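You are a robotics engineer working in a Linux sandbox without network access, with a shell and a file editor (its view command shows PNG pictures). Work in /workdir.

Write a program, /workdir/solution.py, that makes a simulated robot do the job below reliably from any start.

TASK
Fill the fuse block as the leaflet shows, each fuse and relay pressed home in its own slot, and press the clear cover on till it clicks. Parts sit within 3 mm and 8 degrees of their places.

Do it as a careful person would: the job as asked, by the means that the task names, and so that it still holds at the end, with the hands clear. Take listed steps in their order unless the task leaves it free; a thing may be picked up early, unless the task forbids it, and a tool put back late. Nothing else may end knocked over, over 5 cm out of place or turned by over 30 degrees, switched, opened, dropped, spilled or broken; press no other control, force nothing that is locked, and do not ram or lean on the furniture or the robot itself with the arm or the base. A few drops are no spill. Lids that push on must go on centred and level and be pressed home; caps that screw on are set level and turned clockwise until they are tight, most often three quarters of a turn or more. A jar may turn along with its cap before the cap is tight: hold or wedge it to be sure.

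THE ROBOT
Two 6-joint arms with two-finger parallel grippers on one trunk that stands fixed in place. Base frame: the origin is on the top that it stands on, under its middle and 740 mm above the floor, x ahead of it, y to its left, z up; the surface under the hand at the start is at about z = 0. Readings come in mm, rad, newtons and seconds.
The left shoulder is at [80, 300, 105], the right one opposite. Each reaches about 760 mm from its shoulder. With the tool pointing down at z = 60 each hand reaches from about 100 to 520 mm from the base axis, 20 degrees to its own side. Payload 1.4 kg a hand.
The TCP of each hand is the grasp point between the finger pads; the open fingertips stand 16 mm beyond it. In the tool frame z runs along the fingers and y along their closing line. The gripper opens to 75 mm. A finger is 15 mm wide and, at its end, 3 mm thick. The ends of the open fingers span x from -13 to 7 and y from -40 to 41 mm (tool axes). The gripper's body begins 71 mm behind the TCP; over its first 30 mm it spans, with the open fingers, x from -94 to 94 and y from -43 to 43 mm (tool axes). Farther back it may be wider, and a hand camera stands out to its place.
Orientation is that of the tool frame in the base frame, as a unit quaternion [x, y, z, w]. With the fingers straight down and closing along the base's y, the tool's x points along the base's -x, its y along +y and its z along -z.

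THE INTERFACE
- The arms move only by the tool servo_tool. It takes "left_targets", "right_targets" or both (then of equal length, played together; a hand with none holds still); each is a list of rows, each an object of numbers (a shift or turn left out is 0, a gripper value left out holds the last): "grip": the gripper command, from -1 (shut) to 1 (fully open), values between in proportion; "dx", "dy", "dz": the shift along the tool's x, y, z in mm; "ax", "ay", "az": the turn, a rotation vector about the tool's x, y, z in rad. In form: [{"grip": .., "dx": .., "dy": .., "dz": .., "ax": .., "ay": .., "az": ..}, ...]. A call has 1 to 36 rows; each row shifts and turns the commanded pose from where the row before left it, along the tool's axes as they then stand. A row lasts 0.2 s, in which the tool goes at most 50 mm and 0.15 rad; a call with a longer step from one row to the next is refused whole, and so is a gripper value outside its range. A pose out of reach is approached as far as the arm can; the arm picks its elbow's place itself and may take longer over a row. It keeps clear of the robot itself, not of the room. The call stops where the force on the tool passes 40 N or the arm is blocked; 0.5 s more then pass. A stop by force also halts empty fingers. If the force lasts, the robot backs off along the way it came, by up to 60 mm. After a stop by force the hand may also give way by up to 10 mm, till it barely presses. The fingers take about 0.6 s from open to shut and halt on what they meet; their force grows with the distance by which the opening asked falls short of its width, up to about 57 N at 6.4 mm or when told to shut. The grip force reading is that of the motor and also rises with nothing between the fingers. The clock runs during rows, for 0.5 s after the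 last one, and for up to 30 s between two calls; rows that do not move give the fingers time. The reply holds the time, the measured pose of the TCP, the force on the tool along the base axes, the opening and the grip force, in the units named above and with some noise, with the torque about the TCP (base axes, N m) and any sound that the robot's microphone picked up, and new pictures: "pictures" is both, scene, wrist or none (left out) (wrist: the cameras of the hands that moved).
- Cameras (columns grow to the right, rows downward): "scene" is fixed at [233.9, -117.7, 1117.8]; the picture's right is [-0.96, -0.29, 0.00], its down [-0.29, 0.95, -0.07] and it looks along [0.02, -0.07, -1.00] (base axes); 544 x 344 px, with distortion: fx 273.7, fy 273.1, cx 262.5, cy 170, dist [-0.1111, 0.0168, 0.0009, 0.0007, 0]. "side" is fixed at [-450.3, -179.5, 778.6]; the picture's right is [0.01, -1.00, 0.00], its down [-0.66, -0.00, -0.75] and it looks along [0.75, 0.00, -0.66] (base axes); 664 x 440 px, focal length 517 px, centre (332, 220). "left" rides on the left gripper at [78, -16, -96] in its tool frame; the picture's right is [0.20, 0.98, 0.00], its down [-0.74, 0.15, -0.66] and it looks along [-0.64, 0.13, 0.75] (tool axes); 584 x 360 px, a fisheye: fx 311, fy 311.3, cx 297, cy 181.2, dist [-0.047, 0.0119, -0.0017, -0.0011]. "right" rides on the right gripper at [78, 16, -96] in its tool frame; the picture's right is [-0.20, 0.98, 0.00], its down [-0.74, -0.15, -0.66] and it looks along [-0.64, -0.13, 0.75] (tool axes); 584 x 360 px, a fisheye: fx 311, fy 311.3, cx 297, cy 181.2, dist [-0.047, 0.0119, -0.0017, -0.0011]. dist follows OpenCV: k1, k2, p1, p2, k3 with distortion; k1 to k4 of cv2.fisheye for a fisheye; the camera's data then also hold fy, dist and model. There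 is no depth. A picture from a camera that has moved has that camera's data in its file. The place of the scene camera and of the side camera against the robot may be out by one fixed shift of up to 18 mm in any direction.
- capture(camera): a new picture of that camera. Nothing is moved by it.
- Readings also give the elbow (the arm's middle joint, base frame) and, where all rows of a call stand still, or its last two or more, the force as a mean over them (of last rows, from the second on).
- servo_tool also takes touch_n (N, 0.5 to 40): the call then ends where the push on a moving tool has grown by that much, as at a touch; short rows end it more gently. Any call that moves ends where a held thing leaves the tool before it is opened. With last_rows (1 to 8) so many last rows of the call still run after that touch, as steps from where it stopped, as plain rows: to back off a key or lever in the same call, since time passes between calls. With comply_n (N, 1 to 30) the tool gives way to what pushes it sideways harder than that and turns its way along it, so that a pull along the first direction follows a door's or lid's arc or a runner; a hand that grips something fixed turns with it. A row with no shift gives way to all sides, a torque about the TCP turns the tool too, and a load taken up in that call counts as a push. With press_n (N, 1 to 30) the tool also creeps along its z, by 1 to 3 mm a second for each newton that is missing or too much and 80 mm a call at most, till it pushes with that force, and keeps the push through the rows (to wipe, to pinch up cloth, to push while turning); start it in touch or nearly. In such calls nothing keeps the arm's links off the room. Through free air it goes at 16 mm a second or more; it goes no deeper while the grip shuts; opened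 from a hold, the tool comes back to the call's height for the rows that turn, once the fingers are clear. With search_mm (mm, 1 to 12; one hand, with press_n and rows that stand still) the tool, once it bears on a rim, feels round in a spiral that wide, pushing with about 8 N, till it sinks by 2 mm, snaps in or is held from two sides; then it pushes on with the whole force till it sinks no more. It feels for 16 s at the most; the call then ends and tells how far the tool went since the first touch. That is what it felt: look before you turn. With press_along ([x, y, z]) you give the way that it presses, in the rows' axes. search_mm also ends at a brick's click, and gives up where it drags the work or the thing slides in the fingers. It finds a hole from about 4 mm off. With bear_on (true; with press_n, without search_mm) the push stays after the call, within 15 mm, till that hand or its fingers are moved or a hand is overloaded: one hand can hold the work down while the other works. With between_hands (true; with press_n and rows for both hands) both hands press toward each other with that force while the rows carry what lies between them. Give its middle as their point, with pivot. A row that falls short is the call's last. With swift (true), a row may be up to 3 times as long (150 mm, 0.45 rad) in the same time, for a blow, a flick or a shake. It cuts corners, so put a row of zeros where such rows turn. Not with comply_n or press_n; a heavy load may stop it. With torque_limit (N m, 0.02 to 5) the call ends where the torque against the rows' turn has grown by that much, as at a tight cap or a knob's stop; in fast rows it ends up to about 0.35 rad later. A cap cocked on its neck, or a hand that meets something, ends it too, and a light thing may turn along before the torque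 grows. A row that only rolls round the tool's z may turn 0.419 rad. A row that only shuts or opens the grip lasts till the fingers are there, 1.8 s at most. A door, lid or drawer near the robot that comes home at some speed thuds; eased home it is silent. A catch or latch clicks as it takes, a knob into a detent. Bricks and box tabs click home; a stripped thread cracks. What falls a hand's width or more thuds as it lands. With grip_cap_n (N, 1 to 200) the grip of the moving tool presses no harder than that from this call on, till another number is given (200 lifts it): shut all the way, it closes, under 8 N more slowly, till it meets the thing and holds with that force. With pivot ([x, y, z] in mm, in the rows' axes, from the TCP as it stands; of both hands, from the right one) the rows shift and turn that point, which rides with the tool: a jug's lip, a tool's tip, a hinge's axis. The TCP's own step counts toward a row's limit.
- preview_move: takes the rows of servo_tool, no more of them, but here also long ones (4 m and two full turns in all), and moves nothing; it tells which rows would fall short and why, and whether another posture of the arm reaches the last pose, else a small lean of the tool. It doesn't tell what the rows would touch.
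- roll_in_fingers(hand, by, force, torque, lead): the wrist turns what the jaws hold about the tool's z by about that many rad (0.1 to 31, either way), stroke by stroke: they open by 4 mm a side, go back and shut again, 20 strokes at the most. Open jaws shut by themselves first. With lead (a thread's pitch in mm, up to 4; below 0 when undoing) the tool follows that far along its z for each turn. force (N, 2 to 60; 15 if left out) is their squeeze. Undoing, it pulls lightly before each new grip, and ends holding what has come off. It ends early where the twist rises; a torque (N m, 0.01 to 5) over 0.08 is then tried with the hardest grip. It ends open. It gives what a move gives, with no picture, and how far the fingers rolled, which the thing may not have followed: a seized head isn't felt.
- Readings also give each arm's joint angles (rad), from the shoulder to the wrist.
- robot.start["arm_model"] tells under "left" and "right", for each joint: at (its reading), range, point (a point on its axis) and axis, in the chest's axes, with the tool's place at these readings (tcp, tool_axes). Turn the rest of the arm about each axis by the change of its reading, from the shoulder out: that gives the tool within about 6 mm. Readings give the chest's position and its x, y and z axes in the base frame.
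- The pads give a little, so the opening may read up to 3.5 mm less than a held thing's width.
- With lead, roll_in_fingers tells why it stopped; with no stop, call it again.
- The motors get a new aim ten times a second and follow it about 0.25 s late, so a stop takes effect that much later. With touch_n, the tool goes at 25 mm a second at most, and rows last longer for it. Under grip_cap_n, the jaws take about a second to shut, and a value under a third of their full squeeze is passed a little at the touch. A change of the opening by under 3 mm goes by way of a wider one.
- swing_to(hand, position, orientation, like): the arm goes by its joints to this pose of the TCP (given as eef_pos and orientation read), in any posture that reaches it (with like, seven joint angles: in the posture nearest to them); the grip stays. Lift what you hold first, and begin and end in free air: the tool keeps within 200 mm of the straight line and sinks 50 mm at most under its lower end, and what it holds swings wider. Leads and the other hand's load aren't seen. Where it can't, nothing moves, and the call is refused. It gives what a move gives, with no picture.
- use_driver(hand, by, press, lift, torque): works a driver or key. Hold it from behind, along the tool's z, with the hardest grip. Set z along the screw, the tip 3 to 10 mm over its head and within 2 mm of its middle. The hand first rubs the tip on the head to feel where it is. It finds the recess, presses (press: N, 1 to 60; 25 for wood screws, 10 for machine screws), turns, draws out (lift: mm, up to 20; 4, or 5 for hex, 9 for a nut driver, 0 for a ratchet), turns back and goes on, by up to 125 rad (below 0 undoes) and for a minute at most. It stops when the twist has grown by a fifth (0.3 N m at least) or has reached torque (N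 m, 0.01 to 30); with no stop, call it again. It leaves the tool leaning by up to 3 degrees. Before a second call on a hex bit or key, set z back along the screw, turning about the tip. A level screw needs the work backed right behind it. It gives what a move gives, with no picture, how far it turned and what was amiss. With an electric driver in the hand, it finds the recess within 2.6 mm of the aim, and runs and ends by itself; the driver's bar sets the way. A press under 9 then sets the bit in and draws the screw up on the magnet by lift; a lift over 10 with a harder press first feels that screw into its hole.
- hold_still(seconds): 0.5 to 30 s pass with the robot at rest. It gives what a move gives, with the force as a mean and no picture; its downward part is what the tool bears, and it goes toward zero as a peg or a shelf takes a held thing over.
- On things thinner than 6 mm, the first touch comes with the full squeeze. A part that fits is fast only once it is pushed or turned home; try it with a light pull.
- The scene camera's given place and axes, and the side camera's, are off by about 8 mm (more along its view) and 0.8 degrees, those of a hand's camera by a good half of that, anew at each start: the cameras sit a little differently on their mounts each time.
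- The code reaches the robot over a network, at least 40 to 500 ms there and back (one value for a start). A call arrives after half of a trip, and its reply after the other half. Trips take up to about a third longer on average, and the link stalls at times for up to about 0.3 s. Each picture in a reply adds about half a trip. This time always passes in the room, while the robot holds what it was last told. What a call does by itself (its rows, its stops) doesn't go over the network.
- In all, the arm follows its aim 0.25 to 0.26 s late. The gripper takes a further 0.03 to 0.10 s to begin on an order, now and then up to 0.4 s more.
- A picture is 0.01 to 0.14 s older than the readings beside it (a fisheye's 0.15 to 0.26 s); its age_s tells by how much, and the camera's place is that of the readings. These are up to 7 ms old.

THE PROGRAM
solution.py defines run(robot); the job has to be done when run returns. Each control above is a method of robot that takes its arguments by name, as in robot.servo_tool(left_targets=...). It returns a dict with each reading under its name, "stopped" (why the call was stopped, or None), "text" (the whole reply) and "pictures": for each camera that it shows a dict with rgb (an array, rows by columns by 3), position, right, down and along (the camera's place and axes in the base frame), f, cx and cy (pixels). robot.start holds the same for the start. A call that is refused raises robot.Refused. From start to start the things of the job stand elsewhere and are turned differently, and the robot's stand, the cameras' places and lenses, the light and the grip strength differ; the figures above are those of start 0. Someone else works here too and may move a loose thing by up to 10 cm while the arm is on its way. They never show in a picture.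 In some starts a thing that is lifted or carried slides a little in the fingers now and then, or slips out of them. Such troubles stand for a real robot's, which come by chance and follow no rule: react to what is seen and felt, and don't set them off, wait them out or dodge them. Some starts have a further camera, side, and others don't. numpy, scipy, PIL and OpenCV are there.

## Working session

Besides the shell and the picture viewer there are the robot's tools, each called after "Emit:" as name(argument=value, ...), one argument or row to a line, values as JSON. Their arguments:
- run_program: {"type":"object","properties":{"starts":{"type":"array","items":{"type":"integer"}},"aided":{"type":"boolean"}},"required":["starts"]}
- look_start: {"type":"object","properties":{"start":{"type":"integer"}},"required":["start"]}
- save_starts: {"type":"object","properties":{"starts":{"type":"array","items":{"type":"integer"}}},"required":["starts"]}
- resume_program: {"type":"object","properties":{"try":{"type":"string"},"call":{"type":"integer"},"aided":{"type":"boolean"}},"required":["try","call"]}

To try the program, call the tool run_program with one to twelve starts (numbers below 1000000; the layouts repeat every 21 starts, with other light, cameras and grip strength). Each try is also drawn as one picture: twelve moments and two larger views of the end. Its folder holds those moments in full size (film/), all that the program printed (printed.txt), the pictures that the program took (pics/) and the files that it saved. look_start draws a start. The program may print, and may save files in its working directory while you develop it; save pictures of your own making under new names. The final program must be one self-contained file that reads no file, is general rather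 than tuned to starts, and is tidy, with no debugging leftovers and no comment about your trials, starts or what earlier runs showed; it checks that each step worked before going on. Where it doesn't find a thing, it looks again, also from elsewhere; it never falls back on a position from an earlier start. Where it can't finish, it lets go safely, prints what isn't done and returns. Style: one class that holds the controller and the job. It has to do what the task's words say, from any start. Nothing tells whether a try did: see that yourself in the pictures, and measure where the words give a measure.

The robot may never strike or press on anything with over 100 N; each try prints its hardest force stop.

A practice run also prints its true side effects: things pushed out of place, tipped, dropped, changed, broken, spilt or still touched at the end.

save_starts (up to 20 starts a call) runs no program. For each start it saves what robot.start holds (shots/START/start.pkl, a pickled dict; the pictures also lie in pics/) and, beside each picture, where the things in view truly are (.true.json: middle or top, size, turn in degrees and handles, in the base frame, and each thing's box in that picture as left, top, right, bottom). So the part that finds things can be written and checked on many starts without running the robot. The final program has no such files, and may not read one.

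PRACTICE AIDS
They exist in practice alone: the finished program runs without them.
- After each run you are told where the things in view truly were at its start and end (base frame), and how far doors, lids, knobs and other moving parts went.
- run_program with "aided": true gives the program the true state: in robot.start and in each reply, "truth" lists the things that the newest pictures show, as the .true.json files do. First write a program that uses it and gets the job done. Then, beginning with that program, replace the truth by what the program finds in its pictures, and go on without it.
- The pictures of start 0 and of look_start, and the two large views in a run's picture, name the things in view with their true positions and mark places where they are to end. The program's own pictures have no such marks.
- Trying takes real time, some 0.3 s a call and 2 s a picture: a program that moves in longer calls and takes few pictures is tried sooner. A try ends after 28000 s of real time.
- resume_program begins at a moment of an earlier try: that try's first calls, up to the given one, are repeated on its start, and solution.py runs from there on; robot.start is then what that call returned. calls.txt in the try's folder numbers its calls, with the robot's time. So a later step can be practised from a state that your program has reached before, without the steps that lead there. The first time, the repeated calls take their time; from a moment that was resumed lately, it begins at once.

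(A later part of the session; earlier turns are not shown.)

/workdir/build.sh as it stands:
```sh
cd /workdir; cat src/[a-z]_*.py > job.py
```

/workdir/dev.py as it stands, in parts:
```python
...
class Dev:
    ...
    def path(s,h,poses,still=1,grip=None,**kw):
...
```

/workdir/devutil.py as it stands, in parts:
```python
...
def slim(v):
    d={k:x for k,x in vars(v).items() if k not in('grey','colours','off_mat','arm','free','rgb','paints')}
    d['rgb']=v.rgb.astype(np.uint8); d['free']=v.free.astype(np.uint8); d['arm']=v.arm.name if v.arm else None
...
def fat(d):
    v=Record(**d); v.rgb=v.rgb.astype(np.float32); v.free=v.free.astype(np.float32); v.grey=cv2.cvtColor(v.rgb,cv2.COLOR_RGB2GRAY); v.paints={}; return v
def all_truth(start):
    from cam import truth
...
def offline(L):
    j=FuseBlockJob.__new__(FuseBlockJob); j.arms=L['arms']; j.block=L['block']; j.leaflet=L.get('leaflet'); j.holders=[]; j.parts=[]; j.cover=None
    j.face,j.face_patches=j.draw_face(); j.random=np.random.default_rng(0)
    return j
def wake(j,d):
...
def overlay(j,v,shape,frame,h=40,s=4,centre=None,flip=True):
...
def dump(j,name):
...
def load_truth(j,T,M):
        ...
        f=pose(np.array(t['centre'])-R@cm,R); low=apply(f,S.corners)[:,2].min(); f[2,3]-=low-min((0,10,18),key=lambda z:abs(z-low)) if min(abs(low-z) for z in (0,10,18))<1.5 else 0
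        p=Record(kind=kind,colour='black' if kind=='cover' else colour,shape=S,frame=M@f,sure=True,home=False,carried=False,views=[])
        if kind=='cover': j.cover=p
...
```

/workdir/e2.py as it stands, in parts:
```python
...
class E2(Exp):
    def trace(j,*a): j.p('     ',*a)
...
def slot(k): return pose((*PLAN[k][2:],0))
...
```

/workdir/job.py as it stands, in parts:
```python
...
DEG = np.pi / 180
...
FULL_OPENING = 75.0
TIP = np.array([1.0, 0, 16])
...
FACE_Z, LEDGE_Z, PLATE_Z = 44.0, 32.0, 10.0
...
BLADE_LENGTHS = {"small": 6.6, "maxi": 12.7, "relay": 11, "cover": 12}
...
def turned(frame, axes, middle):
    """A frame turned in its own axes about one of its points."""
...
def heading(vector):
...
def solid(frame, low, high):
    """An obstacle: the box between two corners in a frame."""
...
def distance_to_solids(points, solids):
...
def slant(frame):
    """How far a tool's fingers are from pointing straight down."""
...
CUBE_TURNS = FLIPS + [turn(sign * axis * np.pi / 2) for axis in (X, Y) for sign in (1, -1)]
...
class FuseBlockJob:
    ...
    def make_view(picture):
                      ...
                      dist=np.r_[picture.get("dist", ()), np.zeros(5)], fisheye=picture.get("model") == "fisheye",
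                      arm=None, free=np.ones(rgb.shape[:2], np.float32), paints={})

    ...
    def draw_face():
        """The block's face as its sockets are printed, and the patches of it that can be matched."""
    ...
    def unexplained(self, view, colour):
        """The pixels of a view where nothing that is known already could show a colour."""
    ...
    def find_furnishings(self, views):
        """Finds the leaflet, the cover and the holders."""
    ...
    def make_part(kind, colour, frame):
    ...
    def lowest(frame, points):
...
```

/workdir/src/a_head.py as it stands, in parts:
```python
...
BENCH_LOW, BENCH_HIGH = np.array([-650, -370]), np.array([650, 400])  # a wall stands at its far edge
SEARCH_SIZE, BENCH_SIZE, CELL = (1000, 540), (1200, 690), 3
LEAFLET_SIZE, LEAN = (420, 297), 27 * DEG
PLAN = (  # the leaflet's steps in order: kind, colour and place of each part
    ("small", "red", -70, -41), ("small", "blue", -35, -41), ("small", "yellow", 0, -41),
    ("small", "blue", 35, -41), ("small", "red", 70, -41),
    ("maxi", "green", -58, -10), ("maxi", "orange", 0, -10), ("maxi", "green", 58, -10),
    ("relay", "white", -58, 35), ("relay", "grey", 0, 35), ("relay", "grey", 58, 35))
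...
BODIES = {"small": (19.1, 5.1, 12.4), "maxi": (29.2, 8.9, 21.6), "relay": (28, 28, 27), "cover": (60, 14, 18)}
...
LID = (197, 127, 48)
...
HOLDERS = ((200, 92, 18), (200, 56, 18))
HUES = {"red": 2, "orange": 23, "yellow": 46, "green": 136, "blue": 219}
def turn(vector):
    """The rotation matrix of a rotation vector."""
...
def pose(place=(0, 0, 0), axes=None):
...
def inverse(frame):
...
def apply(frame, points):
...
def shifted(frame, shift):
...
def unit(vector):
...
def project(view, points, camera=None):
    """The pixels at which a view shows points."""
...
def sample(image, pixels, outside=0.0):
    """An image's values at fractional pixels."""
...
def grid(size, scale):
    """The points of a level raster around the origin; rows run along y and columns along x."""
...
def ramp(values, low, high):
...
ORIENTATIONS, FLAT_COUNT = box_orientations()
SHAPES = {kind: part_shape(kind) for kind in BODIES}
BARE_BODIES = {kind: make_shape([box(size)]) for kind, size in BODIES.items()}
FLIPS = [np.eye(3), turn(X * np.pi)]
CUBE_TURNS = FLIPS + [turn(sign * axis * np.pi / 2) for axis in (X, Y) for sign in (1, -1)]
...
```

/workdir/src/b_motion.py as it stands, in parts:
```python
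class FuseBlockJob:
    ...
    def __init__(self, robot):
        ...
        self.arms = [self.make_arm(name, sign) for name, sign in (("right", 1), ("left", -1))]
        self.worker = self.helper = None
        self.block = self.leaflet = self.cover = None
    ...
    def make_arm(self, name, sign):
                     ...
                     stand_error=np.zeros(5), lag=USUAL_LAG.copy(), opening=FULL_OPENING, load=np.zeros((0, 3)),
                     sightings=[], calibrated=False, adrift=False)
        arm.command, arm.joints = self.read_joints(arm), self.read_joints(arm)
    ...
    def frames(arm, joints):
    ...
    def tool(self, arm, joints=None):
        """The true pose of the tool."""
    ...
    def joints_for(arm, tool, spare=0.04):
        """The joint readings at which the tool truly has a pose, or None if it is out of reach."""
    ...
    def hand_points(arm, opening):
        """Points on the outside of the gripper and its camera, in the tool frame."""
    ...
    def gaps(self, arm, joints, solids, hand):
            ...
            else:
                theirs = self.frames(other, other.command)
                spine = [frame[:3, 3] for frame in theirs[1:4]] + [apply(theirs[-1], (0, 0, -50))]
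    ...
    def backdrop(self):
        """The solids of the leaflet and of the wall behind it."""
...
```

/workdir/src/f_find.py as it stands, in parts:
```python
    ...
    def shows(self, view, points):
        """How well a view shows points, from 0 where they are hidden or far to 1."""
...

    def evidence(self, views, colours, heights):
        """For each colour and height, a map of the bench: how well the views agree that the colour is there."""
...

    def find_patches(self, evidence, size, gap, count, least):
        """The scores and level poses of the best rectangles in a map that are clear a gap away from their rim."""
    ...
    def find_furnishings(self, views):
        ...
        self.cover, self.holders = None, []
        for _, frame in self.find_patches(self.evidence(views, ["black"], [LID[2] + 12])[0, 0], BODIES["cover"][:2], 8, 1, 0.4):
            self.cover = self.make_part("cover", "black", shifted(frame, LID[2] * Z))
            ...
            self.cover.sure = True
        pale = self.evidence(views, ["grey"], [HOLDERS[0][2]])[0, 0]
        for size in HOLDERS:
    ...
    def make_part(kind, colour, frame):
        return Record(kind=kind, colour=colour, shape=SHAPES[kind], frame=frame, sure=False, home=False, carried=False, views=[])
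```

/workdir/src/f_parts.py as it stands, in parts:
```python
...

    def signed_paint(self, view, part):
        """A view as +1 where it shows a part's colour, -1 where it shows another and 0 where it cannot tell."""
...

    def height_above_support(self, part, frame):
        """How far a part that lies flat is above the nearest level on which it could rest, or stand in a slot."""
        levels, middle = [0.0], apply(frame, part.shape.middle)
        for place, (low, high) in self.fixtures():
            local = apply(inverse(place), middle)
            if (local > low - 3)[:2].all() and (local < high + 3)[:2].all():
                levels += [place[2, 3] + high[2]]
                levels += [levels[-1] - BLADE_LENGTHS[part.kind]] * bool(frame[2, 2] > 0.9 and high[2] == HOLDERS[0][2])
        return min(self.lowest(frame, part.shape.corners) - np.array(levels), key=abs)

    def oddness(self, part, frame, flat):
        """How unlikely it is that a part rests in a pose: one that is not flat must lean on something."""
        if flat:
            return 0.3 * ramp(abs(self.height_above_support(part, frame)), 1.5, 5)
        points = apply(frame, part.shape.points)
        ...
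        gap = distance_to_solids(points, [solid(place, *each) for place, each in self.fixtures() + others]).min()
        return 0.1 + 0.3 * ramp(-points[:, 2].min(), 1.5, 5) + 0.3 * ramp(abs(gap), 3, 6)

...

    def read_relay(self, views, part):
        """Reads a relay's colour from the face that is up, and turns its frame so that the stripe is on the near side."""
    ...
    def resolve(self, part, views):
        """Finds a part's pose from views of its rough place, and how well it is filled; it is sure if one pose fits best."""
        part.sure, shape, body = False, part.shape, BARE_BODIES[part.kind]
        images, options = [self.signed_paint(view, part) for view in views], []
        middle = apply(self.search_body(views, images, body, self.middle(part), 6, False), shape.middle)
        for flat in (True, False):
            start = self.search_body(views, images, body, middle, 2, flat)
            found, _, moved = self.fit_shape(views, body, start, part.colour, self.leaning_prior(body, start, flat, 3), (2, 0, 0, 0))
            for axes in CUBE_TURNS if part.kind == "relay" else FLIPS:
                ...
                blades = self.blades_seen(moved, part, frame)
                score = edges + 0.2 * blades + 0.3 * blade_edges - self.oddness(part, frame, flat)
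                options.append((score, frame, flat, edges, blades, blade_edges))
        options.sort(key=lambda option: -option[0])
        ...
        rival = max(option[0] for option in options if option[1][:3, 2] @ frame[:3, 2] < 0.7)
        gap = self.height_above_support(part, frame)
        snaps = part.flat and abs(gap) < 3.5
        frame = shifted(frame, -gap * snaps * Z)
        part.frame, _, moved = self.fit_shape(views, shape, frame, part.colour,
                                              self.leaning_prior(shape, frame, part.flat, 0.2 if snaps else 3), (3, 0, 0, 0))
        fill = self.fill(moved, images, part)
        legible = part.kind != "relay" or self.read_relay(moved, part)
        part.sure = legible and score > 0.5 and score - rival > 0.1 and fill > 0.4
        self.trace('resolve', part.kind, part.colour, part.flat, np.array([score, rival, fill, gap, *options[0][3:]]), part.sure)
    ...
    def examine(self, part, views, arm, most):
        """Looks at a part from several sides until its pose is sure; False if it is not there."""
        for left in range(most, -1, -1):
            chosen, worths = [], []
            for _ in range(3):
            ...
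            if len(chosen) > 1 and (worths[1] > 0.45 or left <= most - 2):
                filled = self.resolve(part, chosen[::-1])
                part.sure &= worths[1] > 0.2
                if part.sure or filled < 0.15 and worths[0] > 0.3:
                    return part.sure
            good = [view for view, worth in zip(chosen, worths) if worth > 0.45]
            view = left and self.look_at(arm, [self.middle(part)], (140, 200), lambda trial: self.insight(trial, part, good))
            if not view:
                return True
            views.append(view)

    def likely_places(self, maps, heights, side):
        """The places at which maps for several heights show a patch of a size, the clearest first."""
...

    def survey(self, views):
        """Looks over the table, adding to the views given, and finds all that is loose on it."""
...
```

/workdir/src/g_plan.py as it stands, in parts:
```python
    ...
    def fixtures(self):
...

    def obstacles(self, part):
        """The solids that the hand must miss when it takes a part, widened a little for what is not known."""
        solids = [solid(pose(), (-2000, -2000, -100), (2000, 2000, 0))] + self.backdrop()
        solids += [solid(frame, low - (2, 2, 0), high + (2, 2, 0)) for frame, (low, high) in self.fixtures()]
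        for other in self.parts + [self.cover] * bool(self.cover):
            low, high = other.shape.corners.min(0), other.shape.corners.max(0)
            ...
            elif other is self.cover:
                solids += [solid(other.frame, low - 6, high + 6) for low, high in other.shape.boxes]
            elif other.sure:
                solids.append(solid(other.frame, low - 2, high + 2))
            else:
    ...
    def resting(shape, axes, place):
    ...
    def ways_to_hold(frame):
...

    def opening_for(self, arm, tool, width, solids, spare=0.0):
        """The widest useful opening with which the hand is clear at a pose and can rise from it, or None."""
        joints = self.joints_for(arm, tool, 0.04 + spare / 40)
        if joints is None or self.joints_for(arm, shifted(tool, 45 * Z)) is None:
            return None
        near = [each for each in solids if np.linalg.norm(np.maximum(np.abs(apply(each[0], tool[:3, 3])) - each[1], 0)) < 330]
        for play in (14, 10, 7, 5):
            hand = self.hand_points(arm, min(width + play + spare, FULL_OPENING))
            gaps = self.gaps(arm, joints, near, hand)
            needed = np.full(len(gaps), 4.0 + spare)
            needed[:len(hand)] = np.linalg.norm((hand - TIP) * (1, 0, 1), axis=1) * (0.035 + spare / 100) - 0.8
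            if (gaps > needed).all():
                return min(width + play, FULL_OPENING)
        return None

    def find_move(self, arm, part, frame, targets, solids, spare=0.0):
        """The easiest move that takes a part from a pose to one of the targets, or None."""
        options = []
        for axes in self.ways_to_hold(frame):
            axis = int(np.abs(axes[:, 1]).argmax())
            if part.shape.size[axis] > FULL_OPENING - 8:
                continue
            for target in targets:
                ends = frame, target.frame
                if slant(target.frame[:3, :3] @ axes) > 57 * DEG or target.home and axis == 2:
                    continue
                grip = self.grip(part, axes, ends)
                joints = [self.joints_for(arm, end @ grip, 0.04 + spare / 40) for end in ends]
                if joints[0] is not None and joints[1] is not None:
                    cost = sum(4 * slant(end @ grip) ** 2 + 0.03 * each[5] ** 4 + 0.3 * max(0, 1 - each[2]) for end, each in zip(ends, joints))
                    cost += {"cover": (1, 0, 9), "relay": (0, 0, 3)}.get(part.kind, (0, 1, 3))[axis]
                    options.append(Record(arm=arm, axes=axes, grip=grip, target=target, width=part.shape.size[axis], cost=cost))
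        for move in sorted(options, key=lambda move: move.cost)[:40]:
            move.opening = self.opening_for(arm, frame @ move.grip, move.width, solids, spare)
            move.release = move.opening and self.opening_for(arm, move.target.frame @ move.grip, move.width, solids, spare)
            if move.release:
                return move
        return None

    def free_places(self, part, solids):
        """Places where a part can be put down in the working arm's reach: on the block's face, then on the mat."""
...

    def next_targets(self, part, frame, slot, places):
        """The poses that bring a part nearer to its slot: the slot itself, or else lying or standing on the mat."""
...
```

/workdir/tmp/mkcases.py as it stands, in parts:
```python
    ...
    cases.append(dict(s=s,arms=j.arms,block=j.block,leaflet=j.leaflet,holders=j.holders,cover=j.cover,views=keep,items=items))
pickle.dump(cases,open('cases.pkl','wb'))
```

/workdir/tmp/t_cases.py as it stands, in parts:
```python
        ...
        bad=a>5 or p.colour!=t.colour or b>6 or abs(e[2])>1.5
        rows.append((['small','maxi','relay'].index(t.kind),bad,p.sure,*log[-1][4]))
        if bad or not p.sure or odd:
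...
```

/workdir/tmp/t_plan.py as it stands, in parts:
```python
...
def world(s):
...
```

View /workdir/tmp/m.png

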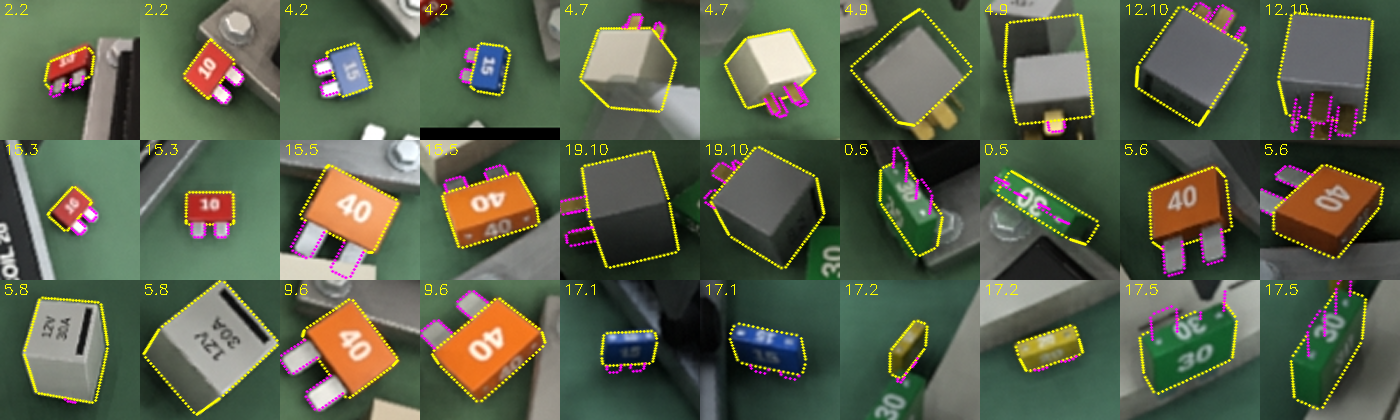

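```bash
cd /workdir; python3 - <<'E'
p='src/f_parts.py'; s=open(p).read()
a=s.index('    def signed_paint'); b=s.index('    def height_above_support')
s=s[:a]+'''    def clues(self, view, part):
        """Two images of a view: +1 where it shows a part's colour and -1 where it does not, and its edges."""
        scale = view.focal[0] / np.linalg.norm(view.pose[:3, 3] - self.middle(part))
        brush = cv2.getStructuringElement(cv2.MORPH_ELLIPSE, (2 * round(2.2 * scale) + 1,) * 2)
        paint = self.paint(view, part.colour)
        foreign = np.maximum(ramp(view.off_mat, 0.28, 0.14), 0.2) if part.colour in HUES else 1
        signed = cv2.morphologyEx(paint - (1 - paint) * foreign, cv2.MORPH_CLOSE, brush) * self.unexplained(view, part.colour)
        slope = np.linalg.norm(np.gradient(cv2.GaussianBlur(view.colours, (0, 0), 0.7), axis=(0, 1)), axis=(0, 3))
        return [cv2.GaussianBlur(image, (0, 0), scale * part.shape.size[0] / 30) for image in (signed, ramp(slope, 3, 10) * view.free)]

    @staticmethod
    def coverage(views, clues, size, axes, middles):
        """For many poses of a box: the means of the colour clues over its faces and of the edge clues on their rims."""
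        face = np.vstack([grid((1, 1), 5).reshape(-1, 3), RIM]) + Z / 2
        colour, edges, area, count = 0, 0, 1e-3, 1e-3
        for view, (signed, slope) in zip(views, clues):
            facing = unit(view.pose[:3, 3] - middles[0]) @ axes
            for axis in range(3):
                points = np.sign(facing[:, axis, None, None]) * (np.roll(face, axis + 1, 1) * size) @ axes.transpose(0, 2, 1)
                pixels, share = project(view, middles[:, None] + points), np.abs(facing[:, axis]) * size.min() / size[axis]
                colour, area = colour + share * sample(signed, pixels[:, :-len(RIM)]).mean(1), area + share
                edges, count = edges + np.sqrt(share) * sample(slope, pixels[:, -len(RIM):]).mean(1), count + np.sqrt(share)
        return colour / len(views), edges / count, colour / area

    def search_body(self, views, clues, shape, middle, doubt, flat):
        """The pose in which a body fits the clues best, found by narrowing down random trials."""
        axes = np.resize(ORIENTATIONS[:FLAT_COUNT] if flat else ORIENTATIONS, (len(ORIENTATIONS), 3, 3))
        middles = middle + self.random.normal(0, doubt, (len(axes), 3))
        for spread in (0.5, 0.35, 0.25, 0.15, 0.08, 0):
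            colour, edges, _ = self.coverage(views, clues, shape.size, axes, middles)
            best = np.argsort(-colour - (1.5 if np.ptp(shape.size) < 2 else 0.3) * edges)[:60].repeat(8)
            twists = self.random.normal(0, 0.35 * spread, (len(best), 3)) * (Z if flat else 1)
            axes = Rotation.from_rotvec(twists).as_matrix() @ axes[best]
            middles = middles[best] + self.random.normal(0, doubt * spread, (len(best), 3))
        return pose(middles[0] - axes[0] @ shape.middle, axes[0])

    def fill(self, views, clues, part):
        """How much of a part's silhouette has its colour, up to 1."""
        return self.coverage(views, clues, part.shape.size, part.frame[None, :3, :3], self.middle(part)[None])[2][0]

'''+s[b:]
a=s.index('    def read_relay')
s=s[:a]+'''    def numerals_seen(self, views, part, frame):
        """How well the views show numerals on a fuse's top and none between its blades, from -1 to 1."""
        size, total = part.shape.size, 0
        for view in views if part.colour in HUES else ():
            facing = unit(view.pose[:3, 3] - frame[:3, 3]) @ frame[:3, 2]
            points = grid((2, 2), 2) * size[1] / 5 + (facing > 0) * size[2] * Z
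            total += ramp(abs(facing), 0.3, 0.7) * np.sign(facing) * (1 - 2 * sample(self.paint(view, part.colour), project(view, apply(frame, points))).mean())
        return total / len(views)

'''+s[a:]
s=s.replace("images, options = [self.signed_paint(view, part) for view in views], []","clues, options = [self.clues(view, part) for view in views], []")
s=s.replace('''        middle = apply(self.search_body(views, images, body, self.middle(part), 6, False), shape.middle)
        for flat in (True, False):
            start = self.search_body(views, images, body, middle, 2, flat)
''','''        start = part.frame
        for doubt, flat in ((6, True), (2, True), (6, False), (2, False)):
            middle = apply(start if doubt < 3 else part.frame, shape.middle)
            start = self.search_body(views, clues, body, middle, doubt, flat)
''')
s=s.replace('''                score = edges + 0.2 * blades + 0.3 * blade_edges - self.oddness(part, frame, flat)
                options.append((score, frame, flat, edges, blades, blade_edges))''','''                numerals = self.numerals_seen(moved, part, frame)
                score = edges + 0.15 * blades + 0.3 * blade_edges + 0.15 * numerals - self.oddness(part, frame, flat)
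                options.append((score, frame, flat, edges, blades, blade_edges, numerals))''')
s=s.replace("self.fill(moved, images, part)","self.fill(moved, clues, part)").replace("fill > 0.4","fill > 0.3")
s=s.replace("return 0.3 * ramp(abs(self.height_above_support(part, frame)), 1.5, 5)","return 0.3 * ramp(abs(self.height_above_support(part, frame)), 1.5, 5) + 0.05 * (frame[2, 2] < -0.9)")
s=s.replace("return 0.1 + 0.3 * ramp(-points","return 0.15 + 0.3 * ramp(-points")
open(p,'w').write(s)
p='src/a_head.py'; s=open(p).read()
s=s.replace('''FLIPS = [''','''RIM = np.vstack([np.linspace((-0.3, 0.5, 0), (0.3, 0.5, 0), 4) @ turn(Z * quarter * np.pi / 2) for quarter in range(4)])
FLIPS = [''')
open(p,'w').write(s)
E
sh build.sh; cd tmp; python3 - <<'E'
s=open('t_cases.py').read()
s=s.replace("        rows.append(","        if (c['s'],k) in((2,2),(4,2),(4,7),(12,10),(15,3),(15,5),(19,10),(5,6),(9,6)):\n            ref=REF.setdefault((c['s'],k),p.frame); bad=np.abs(ref[:3,:3].T@p.frame[:3,:3])[1:,1:].diagonal()[(t.kind=='relay'):].min()<0.995 or ref[:3,2]@p.frame[:3,2]<0; odd=False\n        rows.append(").replace("rng=np","import os; REF=pickle.load(open('ref.pkl','rb')) if os.path.exists('ref.pkl') else {}\nrng=np",1)+"\npickle.dump(REF,open('ref.pkl','wb'))\n"
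open('t_cases.py','w').write(s)
E
time python3 t_cases.py
```

```text
4 9 relay grey [0.9 0.6 0.4] err [ 4.9 -8.6 -0. ] 11 0 True [ 0.91  0.58  0.57 -0.25  0.68  0.53  0.49  0.  ] True BAD 
0 5 maxi green [1.1 1.  0.7] err [ -4.   -6.6 -10.9] 158 22 True [ 0.27  0.26  0.43  2.2   0.4  -0.71  0.29 -0.01] False BAD odd
0 53 bad 0.0 sure 53.0 
  p10 [ 0.81  0.23  0.64 -0.94  0.67 -0.44  0.14  0.05] 
  med [0.94 0.32 0.78 0.05 0.74 0.   0.34 0.79] 
  p90 [1.14 0.66 0.91 1.19 0.82 0.81 0.77 0.98]
1 30 bad 1.0 sure 29.0 
  p10 [ 0.98  0.44  0.51 -0.72  0.59  0.54  0.82  0.05] 
  med [1.15 0.52 0.67 0.27 0.7  0.85 0.95 0.24] 
  p90 [1.21 0.66 0.82 0.99 0.82 0.86 0.97 0.56]
2 29 bad 1.0 sure 29.0 
  p10 [ 0.65  0.24  0.68 -1.65  0.6  -0.2   0.16  0.  ] 
  med [ 0.8   0.39  0.84 -0.56  0.73 -0.11  0.31  0.  ] 
  p90 [1.03 0.58 0.94 0.63 0.91 0.55 0.62 0.  ]
real	1m12.347s
user	1m11.479s
sys	0m1.159s
```

```bash
cd /workdir/tmp; cat > t_one.py <<'E'
from data import *
S,K=map(int,sys.argv[1:3]); ims=[]
c=[c for c in pickle.load(open('cases.pkl','rb')) if c['s']==S][0]
j=offline(c); j.holders=c['holders']; j.cover=c['cover']; V={i:wake(j,d) for i,d in c['views'].items()}; j.trace=print
k,t,ch,ws=[i for i in c['items'] if i[0]==K][0]; vs=[V[i] for i in ch][::-1]
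p=j.make_part(t.kind,'grey' if t.kind=='relay' else t.colour,t.frame.copy()); j.parts=[p]
for v in vs:
    ims.append(overlay(j,v,p.shape,t.frame,50,2.2)); cl=j.clues(v,p); cc=project(v,j.middle(t)).round().astype(int); h=50
    for im in (np.clip(v.colours*1.5,0,255)[:,:,::-1],np.repeat(cl[0][...,None]*127+127,3,2),np.repeat(cl[1][...,None]*255,3,2)):
        ims.append(cv2.resize(cv2.copyMakeBorder(im.astype(np.uint8),299,299,299,299,0)[cc[1]+299-h:cc[1]+299+h,cc[0]+299-h:cc[0]+299+h][::-1,::-1],(220,220),interpolation=cv2.INTER_CUBIC))
    ims.append(None)
for n in range(3): p.frame=t.frame.copy(); j.resolve(p,vs); print(j.middle(p)-j.middle(t),p.frame[2,:3],t.frame[2,:3])
for i,v in enumerate(vs): ims[5*i+4]=overlay(j,v,p.shape,p.frame,50,2.2)
mont(ims,5,1,'m.png')
E
python3 t_one.py 0 5
```

```text
resolve maxi green False [ 0.61  0.38  0.46 -3.2   0.69 -0.69  0.6   0.94] True
[-2.79 -5.78 -3.29] [0.   0.38 0.93] [0.   0.37 0.93]
resolve maxi green False [ 0.61  0.38  0.46 -3.24  0.69 -0.69  0.6   0.94] True
[-2.78 -5.78 -3.3 ] [0.   0.38 0.93] [0.   0.37 0.93]
resolve maxi green False [ 0.63  0.35  0.46 -2.85  0.66 -0.67  0.63  0.95] True
[-2.86 -5.74 -3.26] [0.   0.38 0.93] [0.   0.37 0.93]
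```

View /workdir/tmp/m.png

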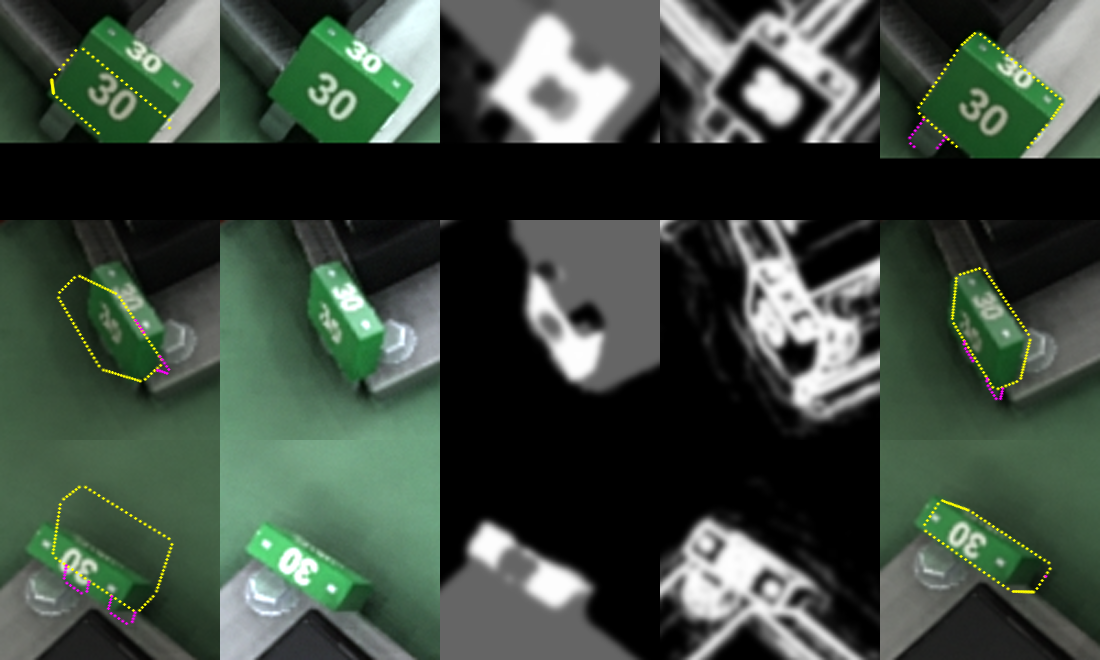

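```bash
cd /workdir; python3 - <<'E'
p='src/f_parts.py'; s=open(p).read()
s=s.replace('''        gap = self.height_above_support(part, frame)
        snaps = part.flat and abs(gap) < 3.5
        frame = shifted(frame, -gap * snaps * Z)
''','''        gap = self.height_above_support(part, frame) if part.flat else self.lowest(frame, shape.corners)
        snaps = abs(gap) < 3.5 if part.flat else gap < 0
        frame = shifted(frame, -gap * snaps * Z)
''')
s=s.replace("middles = middle + self.random.normal(0, doubt, (len(axes), 3))","middles = middle + self.random.normal(0, doubt, (len(axes), 3)) * (1, 1, 1.4)")
s=s.replace('''        for left in range(most, -1, -1):
            chosen, worths = [], []''','''        misses = 0
        for left in range(most, -1, -1):
            chosen, worths = [], []''')
s=s.replace('''                filled = self.resolve(part, chosen[::-1])
                part.sure &= worths[1] > 0.2
                if part.sure or filled < 0.15 and worths[0] > 0.3:
                    return part.sure
''','''                before = part.frame
                if self.resolve(part, chosen[::-1]) < 0.15:
                    part.frame, misses = before, misses + (worths[0] > 0.3)
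                part.sure &= worths[1] > 0.2
                if part.sure or misses == 2:
                    return part.sure
''')
s=s.replace('''            if not view:
                return True
''','''            if not view:
                return not misses
''')
a=s.index('    def likely_places'); b=s.index('    def survey')
s=s[:a]+'''    def likely_places(self, maps, heights, size):
        """The places at which maps for several heights show a patch as of a body, the clearest first."""
        inside = (np.abs(grid(BENCH_SIZE, 1 / CELL)[..., :2]) < np.array(SEARCH_SIZE) / 2 + 30).all(-1)
        side = min(size[1] + 2, 22)
        peaks = [(score * (1 - height / 300), frame[:3, 3] + height * Z) for height, level in zip(heights, maps)
                 for score, frame in self.find_patches(level * inside, (side, side), 14, 6, 0.22)]
        places = []
        for score, place in sorted(peaks, key=lambda peak: -peak[0]):
            if all(np.linalg.norm((place - other)[:2]) > size[0] for other in places):
                places.append(place)
                self.trace('peak', round(score, 2), apply(inverse(self.block), place))
        return places[:6]

    def missing(self, kind, colour):
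        """How many parts of a kind are not known for sure; fuses are also told apart by colour."""
        def count(pairs):
            return sum(pair[0] == kind and (kind == "relay" or pair[1] == colour) for pair in pairs)

        return count(PLAN) - count((part.kind, part.colour) for part in self.parts if part.sure)

    def find_parts(self, views):
        """Finds the parts that are not known for sure, and how they lie."""
        self.parts = [part for part in self.parts if part.sure]
        heights = (4, 13, 24, 50)
        for kind, colour in dict.fromkeys((kind, colour if colour in HUES else "grey") for kind, colour, _, _ in PLAN[::-1]):
            if self.missing(kind, colour) <= 0:
                continue
            for place in self.likely_places(self.evidence(views, colour, heights), heights, BODIES[kind]):
                part = self.make_part(kind, colour, pose(place - SHAPES[kind].middle))
                if self.missing(kind, colour) > 0 and self.is_new(part, 0.6) and self.examine(part, views, self.worker, 4):
                    self.parts = [other for other in self.parts if other.sure or not self.same_place(part, other, 0.6)]
                    self.parts += [part] * self.is_new(part, 0.35)

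    def same_place(self, part, other, share):
        return part.kind == other.kind and np.linalg.norm(self.middle(part) - self.middle(other)) < share * part.shape.size[0]

    def is_new(self, part, share):
        return not any(self.same_place(part, other, share) for other in self.parts if other.sure)

'''+s[b:]
open(p,'w').write(s)
p='src/f_find.py'; s=open(p).read()
a=s.index('    def evidence'); b=s.index('    def find_patches')
s=s[:a]+'''    def evidence(self, views, colour, heights):
        """For each height, a map of the bench: how well the views agree that a colour is there."""
        points = apply(self.block, grid(BENCH_SIZE, 1 / CELL)) * (1, 1, 0)
        totals = np.zeros((2, len(heights), points[..., 0].size), np.float32)
        for view in views:
            unexplained, paint = self.unexplained(view, colour), self.paint(view, colour)
            images = unexplained * (cv2.dilate(paint, None) if colour in HUES else paint), unexplained
            for level, height in enumerate(heights):
                if height not in view.maps:
                    raised = points.reshape(-1, 3) + height * Z
                    weight = self.shows(view, raised).astype(np.float32)
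                    chosen = np.flatnonzero(weight)
                    view.maps[height] = chosen, weight[chosen], project(view, raised[chosen]).astype(np.float32)
                chosen, weight, pixels = view.maps[height]
                for total, image in zip(totals, images):
                    total[level, chosen] += weight * sample(image, pixels)
        return (totals[0] / (totals[1] + 0.15)).reshape(len(heights), *points.shape[:2])

'''+s[b:]
s=s.replace('["black"], [LID[2] + 12])[0, 0]','"black", [LID[2] + 12])[0]').replace('["grey"], [HOLDERS[0][2]])[0, 0]','"grey", [HOLDERS[0][2]])[0]')
s=s.replace("frame=frame, sure=False,","frame=frame, sure=False, flat=True,")
open(p,'w').write(s)
p='src/b_motion.py'; s=open(p).read()
s=s.replace("paints={})","paints={}, maps={})")
open(p,'w').write(s)
p='src/a_head.py'; s=open(p).read()
s=s.replace("SEARCH_SIZE, BENCH_SIZE, CELL = (1000, 540), (1200, 690), 3","SEARCH_SIZE, BENCH_SIZE, CELL = (1080, 560), (1260, 720), 3")
open(p,'w').write(s)
p='devutil.py'; s=open(p).read()
s=s.replace("'rgb','paints')","'rgb','paints','maps')").replace("v.paints={}; return v","v.paints={}; v.maps={}; return v").replace("v.paints={}\n","v.paints={}; v.maps={}\n").replace("sure=True,home","sure=True,flat=True,home")
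open(p,'w').write(s)
E
sh build.sh; cd tmp; python3 t_survey.py 032:0 032:17 032:14 | cut -c1-600
```

```text
0 37 21s ['maxi green/green sure=True err [-3.2 -3.8 -0. ] 44 44']
17 42 22s []
14 38 23s ['MISSING relay grey', 'EXTRA relay grey False [-104. -283.    6.]', 'EXTRA relay grey False [ 206. -133.  -20.]']
```

```bash
cd /workdir; python3 - <<'E'
p='src/g_plan.py'; s=open(p).read()
s=s.replace('''    def obstacles(self, part):
        """The solids that the hand must miss when it takes a part, widened a little for what is not known."""
        solids = [solid(pose(), (-2000, -2000, -100), (2000, 2000, 0))] + self.backdrop()
        solids += [solid(frame, low - (2, 2, 0), high + (2, 2, 0)) for frame, (low, high) in self.fixtures()]
''','''    def obstacles(self, part, margin=2.0):
        """The solids that the hand must miss when it takes a part, widened a little for what is not known."""
        solids = [solid(pose(), (-2000, -2000, -100), (2000, 2000, 0))] + self.backdrop()
        solids += [solid(frame, low - margin * (X + Y), high + margin * (X + Y)) for frame, (low, high) in self.fixtures()]
''')
s=s.replace("solid(other.frame, low - 6, high + 6)","solid(other.frame, low - 2 - 2 * margin, high + 2 + 2 * margin)").replace("solid(other.frame, low - 2, high + 2))","solid(other.frame, low - margin, high + margin))")
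a=s.index('    def opening_for'); b=s.index('    def free_places')
s=s[:a]+'''    def opening_for(self, arm, tool, width, solids, spare=0.0):
        """The widest useful opening with which the hand is clear at a pose and can rise from it, or None."""
        joints = self.joints_for(arm, tool, 0.04 + spare / 40)
        if joints is None or self.joints_for(arm, shifted(tool, 45 * Z)) is None:
            return None
        near = [each for each in solids if np.linalg.norm(np.maximum(np.abs(apply(each[0], tool[:3, 3])) - each[1], 0)) < 330]
        for play in (14, 10, 7, 5):
            hand = self.hand_points(arm, min(width + play + spare, FULL_OPENING))
            gaps = self.gaps(arm, joints, near, hand)
            needed = np.full(len(gaps), 4.0 + spare)
            needed[:len(hand)] = np.linalg.norm((hand - TIP) * (1, 0, 1), axis=1) * (0.035 + spare / 100) - 0.8
            if (gaps > needed).all():
                return min(width + play, FULL_OPENING)
            if (gaps - needed).min() < -5 - play / 2:
                break
        return None

    def strain(self, arm, tool, spare):
        """How awkward a pose of the tool is for an arm; endless if it is out of reach."""
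        joints = self.joints_for(arm, tool, 0.04 + spare / 40)
        return np.inf if joints is None else 4 * slant(tool) ** 2 + 0.03 * joints[5] ** 4 + 0.3 * max(0, 1 - joints[2])

    def square_grips(self, part, frame, target):
        """The grips that lie square on a part, for taking it from a pose to a target."""
        for axes in self.ways_to_hold(frame):
            axis = int(np.abs(axes[:, 1]).argmax())
            if part.shape.size[axis] < FULL_OPENING - 8 and slant(target.frame[:3, :3] @ axes) < 57 * DEG:
                if not target.home or axis != 2:
                    grip = self.grip(part, axes, (frame, target.frame))
                    yield Record(axes=axes, grip=grip, pick=grip, width=part.shape.size[axis], span=part.shape.size[axis],
                                 cost={"cover": (1, 0, 9), "relay": (0, 0, 3)}.get(part.kind, (0, 1, 3))[axis])

    def askew_grips(self, part, frame, target):
        """Grips for tight places, off a part's middle and askew, so that the part only squares up as the jaws shut."""
        squares, size = list(self.square_grips(part, frame, target)), part.shape.size
        for index in self.random.integers(len(squares), size=4000) if squares else ():
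            square, off = squares[index], self.random.uniform(-1, 1, 4) * self.random.uniform(0.3, 1)
            grip = square.grip @ pose((0.5 * off[0] * np.abs(square.axes[:, 0]) @ size, 0, -size.min() * off[1] ** 2))
            pick = turned(grip, turn(0.4 * (off[2] * X + off[3] * Z)), TIP)
            pads = apply(pick, TIP - 2.5 * Z + np.outer((-0.5, 0.5), square.width * Y)) - part.shape.middle
            if (np.abs(pads) * (1 - np.abs(square.axes[:, 1])) < size / 2).all():
                yield Record(axes=square.axes, grip=grip, pick=pick, width=square.width, span=np.abs(pick[:3, 1]) @ size,
                             cost=square.cost + 5 * off @ off)

    def feasible(self, arm, frame, grips, solids, spare=0.0, most=30):
        """The easiest of the grips with which a hand can take a part from a pose."""
        grips, chosen = [Record(**vars(grip)) for grip in grips], []
        for grip in grips:
            grip.arm, grip.source, grip.cost = arm, frame, grip.cost + self.strain(arm, frame @ grip.pick, spare)
        for grip in sorted(grips, key=lambda grip: grip.cost):
            if len(chosen) < most and grip.cost < np.inf:
                grip.opening = self.opening_for(arm, frame @ grip.pick, grip.span, solids, spare)
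                chosen += [grip] * bool(grip.opening)
        return chosen

    def find_move(self, grips, targets, solids, spare=0.0):
        """The easiest move that takes a part with one of the grips to one of the targets, or None."""
        options = [(grip.cost + self.strain(grip.arm, target.frame @ grip.grip, spare), grip, target)
                   for grip in grips for target in targets]
        for cost, grip, target in sorted(options, key=lambda option: option[0])[:60]:
            release = cost < np.inf and self.opening_for(grip.arm, target.frame @ grip.grip, grip.width, solids, spare)
            if release:
                return Record(**dict(vars(grip), cost=cost, target=target, release=release))
        return None

'''+s[b:]
a=s.index('    def next_targets')
s=s[:a]+'''    def move_onward(self, part, frame, slot, places, solids, spare=0.0):
        """The working arm's move that brings a part from a pose into its slot, or else turns it the right way up."""
        if frame[2, 2] > 0.6 or frame[2, 2] > -0.6 and part.kind != "relay":
            groups = [[Record(frame=self.block @ slot @ pose(axes=turn(Z * flip)), home=True)
                       for flip in ((0,) if part.kind == "relay" else (0, np.pi))]]
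        else:
            groups = [[Record(frame=self.resting(part.shape, turn(Z * yaw) @ axes, place), home=False)
                       for place in places if place[2] < 1
                       for yaw in heading(place - self.worker.base) + np.arange(8) * np.pi / 4]
                      for axes in (CUBE_TURNS[2:4] if frame[2, 2] < -0.6 else FLIPS[:1])]
        for targets in filter(None, groups):
            grips = self.feasible(self.worker, frame, self.square_grips(part, frame, targets[0]), solids, spare)
            move = self.find_move(grips, targets, solids, spare)
            if move:
                return move
        return None

    def move_aside(self, part, slot, places, solids):
        """A move that lays a part flat in a free place, if possible in one from which it can go onward; or None."""
        up = part.frame[:3, np.abs(part.frame[2, :3]).argmax()]
        up = up * np.sign(up[2])
        level = turn(unit(np.cross(up, Z)) * np.arccos(np.clip(up[2], -1, 1))) @ part.frame[:3, :3]
        for (ways, margin), arm in product(((self.square_grips, 2), (self.askew_grips, 1.5), (self.askew_grips, 0.5)),
                                           (self.worker, self.helper)):
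            grips = self.feasible(arm, part.frame, ways(part, part.frame, Record(frame=pose(axes=level), home=False)),
                                  self.obstacles(part, margin), most=15)
            fallback = None
            for place in places if grips else ():
                moves = []
                for yaw in np.arange(0, 360, 15) * DEG:
                    stage = Record(frame=self.resting(part.shape, turn(Z * yaw) @ level, place), home=False)
                    first = self.find_move(grips, [stage], solids)
                    onward = first and slot is not None and self.move_onward(part, stage.frame, slot, places, solids, 4)
                    if onward:
                        moves.append((first.cost + onward.cost, yaw, first))
                    elif first and (fallback is None or first.cost < fallback.cost):
                        fallback = first
                if moves:
                    return min(moves)[2]
            if fallback:
                return fallback
        return None

    def plan(self, part, slot):
        """The next move for a part: onward if that can be done, or else aside; None if no hand can take it."""
        solids = self.obstacles(part)
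        places = self.free_places(part, solids)
        move = slot is not None and self.move_onward(part, part.frame, slot, places, solids)
        return move or self.move_aside(part, slot, places, solids)
'''
open(p,'w').write(s)
p='src/b_motion.py'; s=open(p).read()
s=s.replace("theirs = self.frames(other, other.command)","theirs = self.frames(other, other.command if arm is self.busy else other.parked)")
s=s.replace("self.worker = self.helper = None","self.worker = self.helper = self.busy = None")
s=s.replace("sightings=[], calibrated=False, adrift=False)","sightings=[], calibrated=False, adrift=False, parked=np.array([-sign * 1.95, -0.4, 1.7, 1.3, 0, 0]))")
open(p,'w').write(s)
p='src/f_parts.py'; s=open(p).read()
a=s.index('    def height_above_support'); b=s.index('    def oddness')
s=s[:a]+'''    def height_above_support(self, part, frame):
        """How far a part that lies flat is above the nearest level on which it could rest, or stand in a slot."""
        lowest, middle = self.lowest(frame, part.shape.corners), apply(frame, part.shape.middle)
        gaps = [lowest]
        for place, (low, high) in self.fixtures():
            local, top = apply(inverse(place), middle), place[2, 3] + high[2]
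            if (local > low - 3)[:2].all() and (local < high + 3)[:2].all():
                slotted = frame[2, 2] > 0.9 and min(abs(top - FACE_Z), abs(top - HOLDERS[0][2])) < 1
                gaps.append(lowest - np.clip(lowest, top - slotted * BLADE_LENGTHS[part.kind], top))
        return min(gaps, key=abs)

'''+s[b:]
s=s.replace("0.2 if snaps else 3)","0.2 if snaps and gap else 3)")
open(p,'w').write(s)
p='devutil.py'; s=open(p).read()
s=s.replace("j.face,j.face_patches=j.draw_face(); j.random","j.busy=None\n    for a in j.arms: a.parked=np.array([-a.sign*1.95,-0.4,1.7,1.3,0,0])\n    j.face,j.face_patches=j.draw_face(); j.random")
open(p,'w').write(s)
E
sh build.sh; cd tmp; cat > mkworlds.py <<'E'
from t_survey import *
import os
W=pickle.load(open('worlds.pkl','rb')) if os.path.exists('worlds.pkl') else {}
for arg in sys.argv[1:]:
    run,s=arg.split(':'); s=int(s)
    j,views,close,w=load(s,run); j.look_at=lambda *a: None
    allv=views+[v for k,v in close]; j.find_furnishings(views[:22]); j.find_parts(allv)
    for p in j.parts: p.views=[]
    W[s]=dict(arms=j.arms,block=j.block,leaflet=j.leaflet,holders=j.holders,cover=j.cover,parts=j.parts,worker=j.worker.name)
    print(s,len(j.parts),[p.kind+p.colour for p in j.parts if not p.sure],flush=True)
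pickle.dump(W,open('worlds.pkl','wb'))
E
python3 mkworlds.py 031:2 031:4 031:12 031:15 031:19 032:0 032:5 032:9 032:11 032:17
cat > t_plan2.py <<'E'
from t_plan import *
W=pickle.load(open('/workdir/tmp/worlds.pkl','rb'))
def seen_world(s):
    if s not in W: return world(s)
    L=W[s]; j=offline(L); j.holders,j.cover,j.parts=L['holders'],L['cover'],L['parts']
    j.worker=next(a for a in j.arms if a.name==L['worker']); j.helper=next(a for a in j.arms if a.name!=L['worker']); return j
if __name__=='__main__':
  for s in map(int,sys.argv[1:]):
    j=seen_world(s); o=[]; t0=time.time()
    for kind,colour,x,y in PLAN+(('cover','black',0,0),):
        c=[p for p in j.parts+[j.cover] if p and p.kind==kind and p.colour==colour and not p.home]
        if not c: o.append('--'); continue
        p=c[0]; slot=pose((x,y,36*(kind=='cover'))); txt=kind[0]+colour[0]+':'
        for k in range(5):
            t1=time.time(); m=j.plan(p,slot)
            if m is None: txt+='FAIL'; break
            txt+='%s%s%s%d/%d%s'%('H' if m.arm is j.helper else '','~' if m.pick is not m.grip else '','xyz'[np.abs(m.axes[:,1]).argmax()],round(slant(p.frame@m.pick)/DEG),round(slant(m.target.frame@m.grip)/DEG),'' if m.target.home else ('F,' if m.target.frame[2,3]>40 else 'T,'))
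            if m.pick is not m.grip: txt+='[c%.1f o%.0f]'%(m.cost,m.opening-m.span)
            if time.time()-t1>5: txt+='(%ds)'%(time.time()-t1)
            p.frame=m.target.frame
            if m.target.home: break
        p.home=True; p.frame=j.block@slot; o.append(txt)
    print(s,' '.join(o),round(time.time()-t0),flush=True)
E
(timeout 300 python3 t_plan2.py 4 5 9 13 > p1.txt 2>&1 &); timeout 300 python3 t_plan2.py 12 19 16 2; cat p1.txt
```

```text
2 14 ['relaygrey', 'relaygrey', 'relaygrey', 'relaygrey', 'maxigreen', 'maxigreen', 'maxiorange', 'smallblue', 'smallblue', 'smallblue']
4 18 ['relaygrey', 'relaygrey', 'relaygrey', 'relaygrey', 'maxigreen', 'maxigreen', 'maxiorange', 'maxiorange', 'smallred', 'smallyellow', 'smallyellow', 'smallyellow', 'smallyellow']
12 15 ['relaygrey', 'relaygrey', 'relaygrey', 'relaygrey', 'maxigreen', 'maxiorange', 'maxiorange']
15 17 ['relaygrey', 'relaygrey', 'relaygrey', 'maxigreen', 'smallred', 'smallred', 'smallblue', 'smallblue', 'smallblue', 'smallyellow', 'smallyellow']
19 14 ['maxiorange', 'maxiorange', 'smallred', 'smallred', 'smallblue', 'smallblue', 'smallblue']
0 11 []
5 11 []
9 11 []
11 13 ['relaygrey', 'relaygrey', 'relaygrey']
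17 11 []
12 sr:~x25/25F,[c6.1 o7]x40/50 sb:x0/0 sy:~z5/5F,[c3.9 o7]x35/55 sb:x0/0 sr:x0/0 mg:x0/0F,x40/50 mo:FAIL mg:FAIL rw:y0/0 rg:y0/0T,(26s)y0/0T,(29s)y0/0T,(29s)y0/0T,(29s)y0/0T,(30s) rg:y0/0 cb:y25/25 167
19 sr:x15/15 sb:x45/45 sy:x0/0 sb:x0/0 sr:FAIL mg:~x6/5F,[c0.8 o10]x40/50 mo:~y20/20F,[c3.6 o14](7s)x0/0 mg:x0/0F,x40/50 rw:y0/0 rg:x0/0 rg:x0/0T,(17s)x0/0T,(17s)x0/0T,(17s)x0/0T,(17s)x0/0T,(16s) cb:y0/0 111
16 sr:x15/15 sb:x25/25 sy:x0/0 sb:x0/0 sr:y0/0 mg:x40/40F,x45/45 mo:z40/40F,x40/50 mg:Hz30/25F,x40/50 rw:y0/0 rg:y0/0 rg:x0/0 cb:y20/20 3
4 sr:z0/0F,x40/50 sb:H~x5/5T,[c1.3 o14](5s)x0/0F,x40/50 sy:x0/0 sb:x0/0 sr:FAIL mg:~x5/5F,[c2.9 o14](5s)x0/0 mo:H~y30/30F,[c8.8 o14](28s)x0/0 mg:~x15/15F,[c2.9 o14](5s)x0/0 -- rg:FAIL rg:y0/0T,(30s)y50/40T,y0/0 cb:y35/35 88
5 sr:z20/20F,x40/50 sb:Hx5/5T,x0/0F,x40/50 sy:x0/0 sb:x5/5 sr:x30/30F,x0/0 mg:z35/35F,x35/55 mo:x17/5F,x40/50 mg:x5/5F,x40/50 rw:y0/0 rg:y0/0 rg:x5/5 cb:y10/10 5
9 sr:x0/0 sb:x0/0 sy:x0/0 sb:x0/0 sr:x0/0 mg:x0/0F,x40/50 mo:z16/5F,x0/0F,x40/50 mg:x0/0F,x40/50 rw:x0/0 rg:y10/10 rg:x5/5 cb:y45/45 7
13 sr:x5/5 sb:x15/15 sy:x0/0 sb:x0/0 sr:x0/0 mg:x35/55 mo:x10/10F,x45/45 mg:x15/15F,x45/45 rw:x20/20 rg:x0/0 rg:x0/0 cb:FAIL 4
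```

```bash
cd /workdir/tmp; cat > mkworlds.py <<'E'
from data import *
W={}
for c in pickle.load(open('cases.pkl','rb')):
    j=offline(c); j.holders=c['holders']; j.cover=c['cover']; V={i:wake(j,d) for i,d in c['views'].items()}; j.trace=lambda *a:None; parts=[]
    for k,t,ch,ws in c['items']:
        p=j.make_part(t.kind,t.colour,t.frame.copy()); j.parts=[p]
        if np.abs(t.frame[2,:3]).max()<0.999 or t.frame[2,2]<.9 and t.kind!='maxi':
            for n in range(3):
                if not p.sure: j.resolve(p,[V[i] for i,x in zip(ch,ws) if x>0.03][::-1])
        p.sure=True; parts.append(p)
    W[c['s']]=dict(arms=j.arms,block=j.block,leaflet=j.leaflet,holders=j.holders,cover=j.cover,parts=parts,worker=min(j.arms,key=lambda a:np.linalg.norm(a.base-j.block[:3,3])).name)
pickle.dump(W,open('worlds.pkl','wb'))
E
python3 mkworlds.py; cat > t_tip.py <<'E'
from t_plan2 import *
j=seen_world(19); p=[p for p in j.parts if p.kind=='relay' and p.frame[2,2]<.5][0]; j.parts=[p]
solids=j.obstacles(p); places=j.free_places(p,solids); a=j.worker
print([ (int(np.linalg.norm((q-a.base)[:2])),int(distance_to_solids(q[None]+5*Z,solids[1:])[0])) for q in places])
for spare in (0,2,4):
  for place in places[:3]:
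    o=[]
    for yaw in np.arange(0,360,15):
        f=j.resting(p.shape,turn(Z*(yaw*DEG+heading(place-a.base)))@turn(X*np.pi/2),place)
        g=j.feasible(a,f,j.square_grips(p,f,Record(frame=np.eye(4),home=False)),solids,spare)
        m=j.move_onward(p,f,pose(),places,solids,spare)
        o.append('%d%s'%(len(g),'*%d'%round(slant(f@m.grip)/DEG) if m else ''))
    print(spare,' '.join(o))
E
python3 t_tip.py
```

```text
[(305, 86), (391, 81), (379, 68), (322, 67), (246, 61), (346, 60), (321, 60), (321, 59), (214, 59), (341, 52), (366, 51), (338, 51), (399, 46)]
0 4 1 1 0 0 0 0 0 0 0 1 1 3 4 2 2 2 4*50 4*50 4*50 4*50 5*50 5 5
0 2 0 0 0 0 0 0 0 0 0 0 0 0 0 0 0 0 0 4*50 4*50 4*50 3 2 2
0 4 1 0 0 0 0 0 0 0 0 0 0 0 0 0 0 0 0 2 2 2 4*50 5*50 5
2 3 1 1 0 0 0 0 0 0 0 1 1 3 3 2 2 2 3 3 3 3 4 4 4
2 2 0 0 0 0 0 0 0 0 0 0 0 0 0 0 0 0 0 3 3 3 2 2 2
2 4 1 0 0 0 0 0 0 0 0 0 0 0 0 0 0 0 0 2 2 2 3 4 4
4 2 1 1 0 0 0 0 0 0 0 1 1 2 3 2 2 2 3 3 3 3 3 4 4
4 2 0 0 0 0 0 0 0 0 0 0 0 0 0 0 0 0 0 3 3 3 2 2 2
4 3 1 0 0 0 0 0 0 0 0 0 0 0 0 0 0 0 0 2 2 2 3 4 4
```

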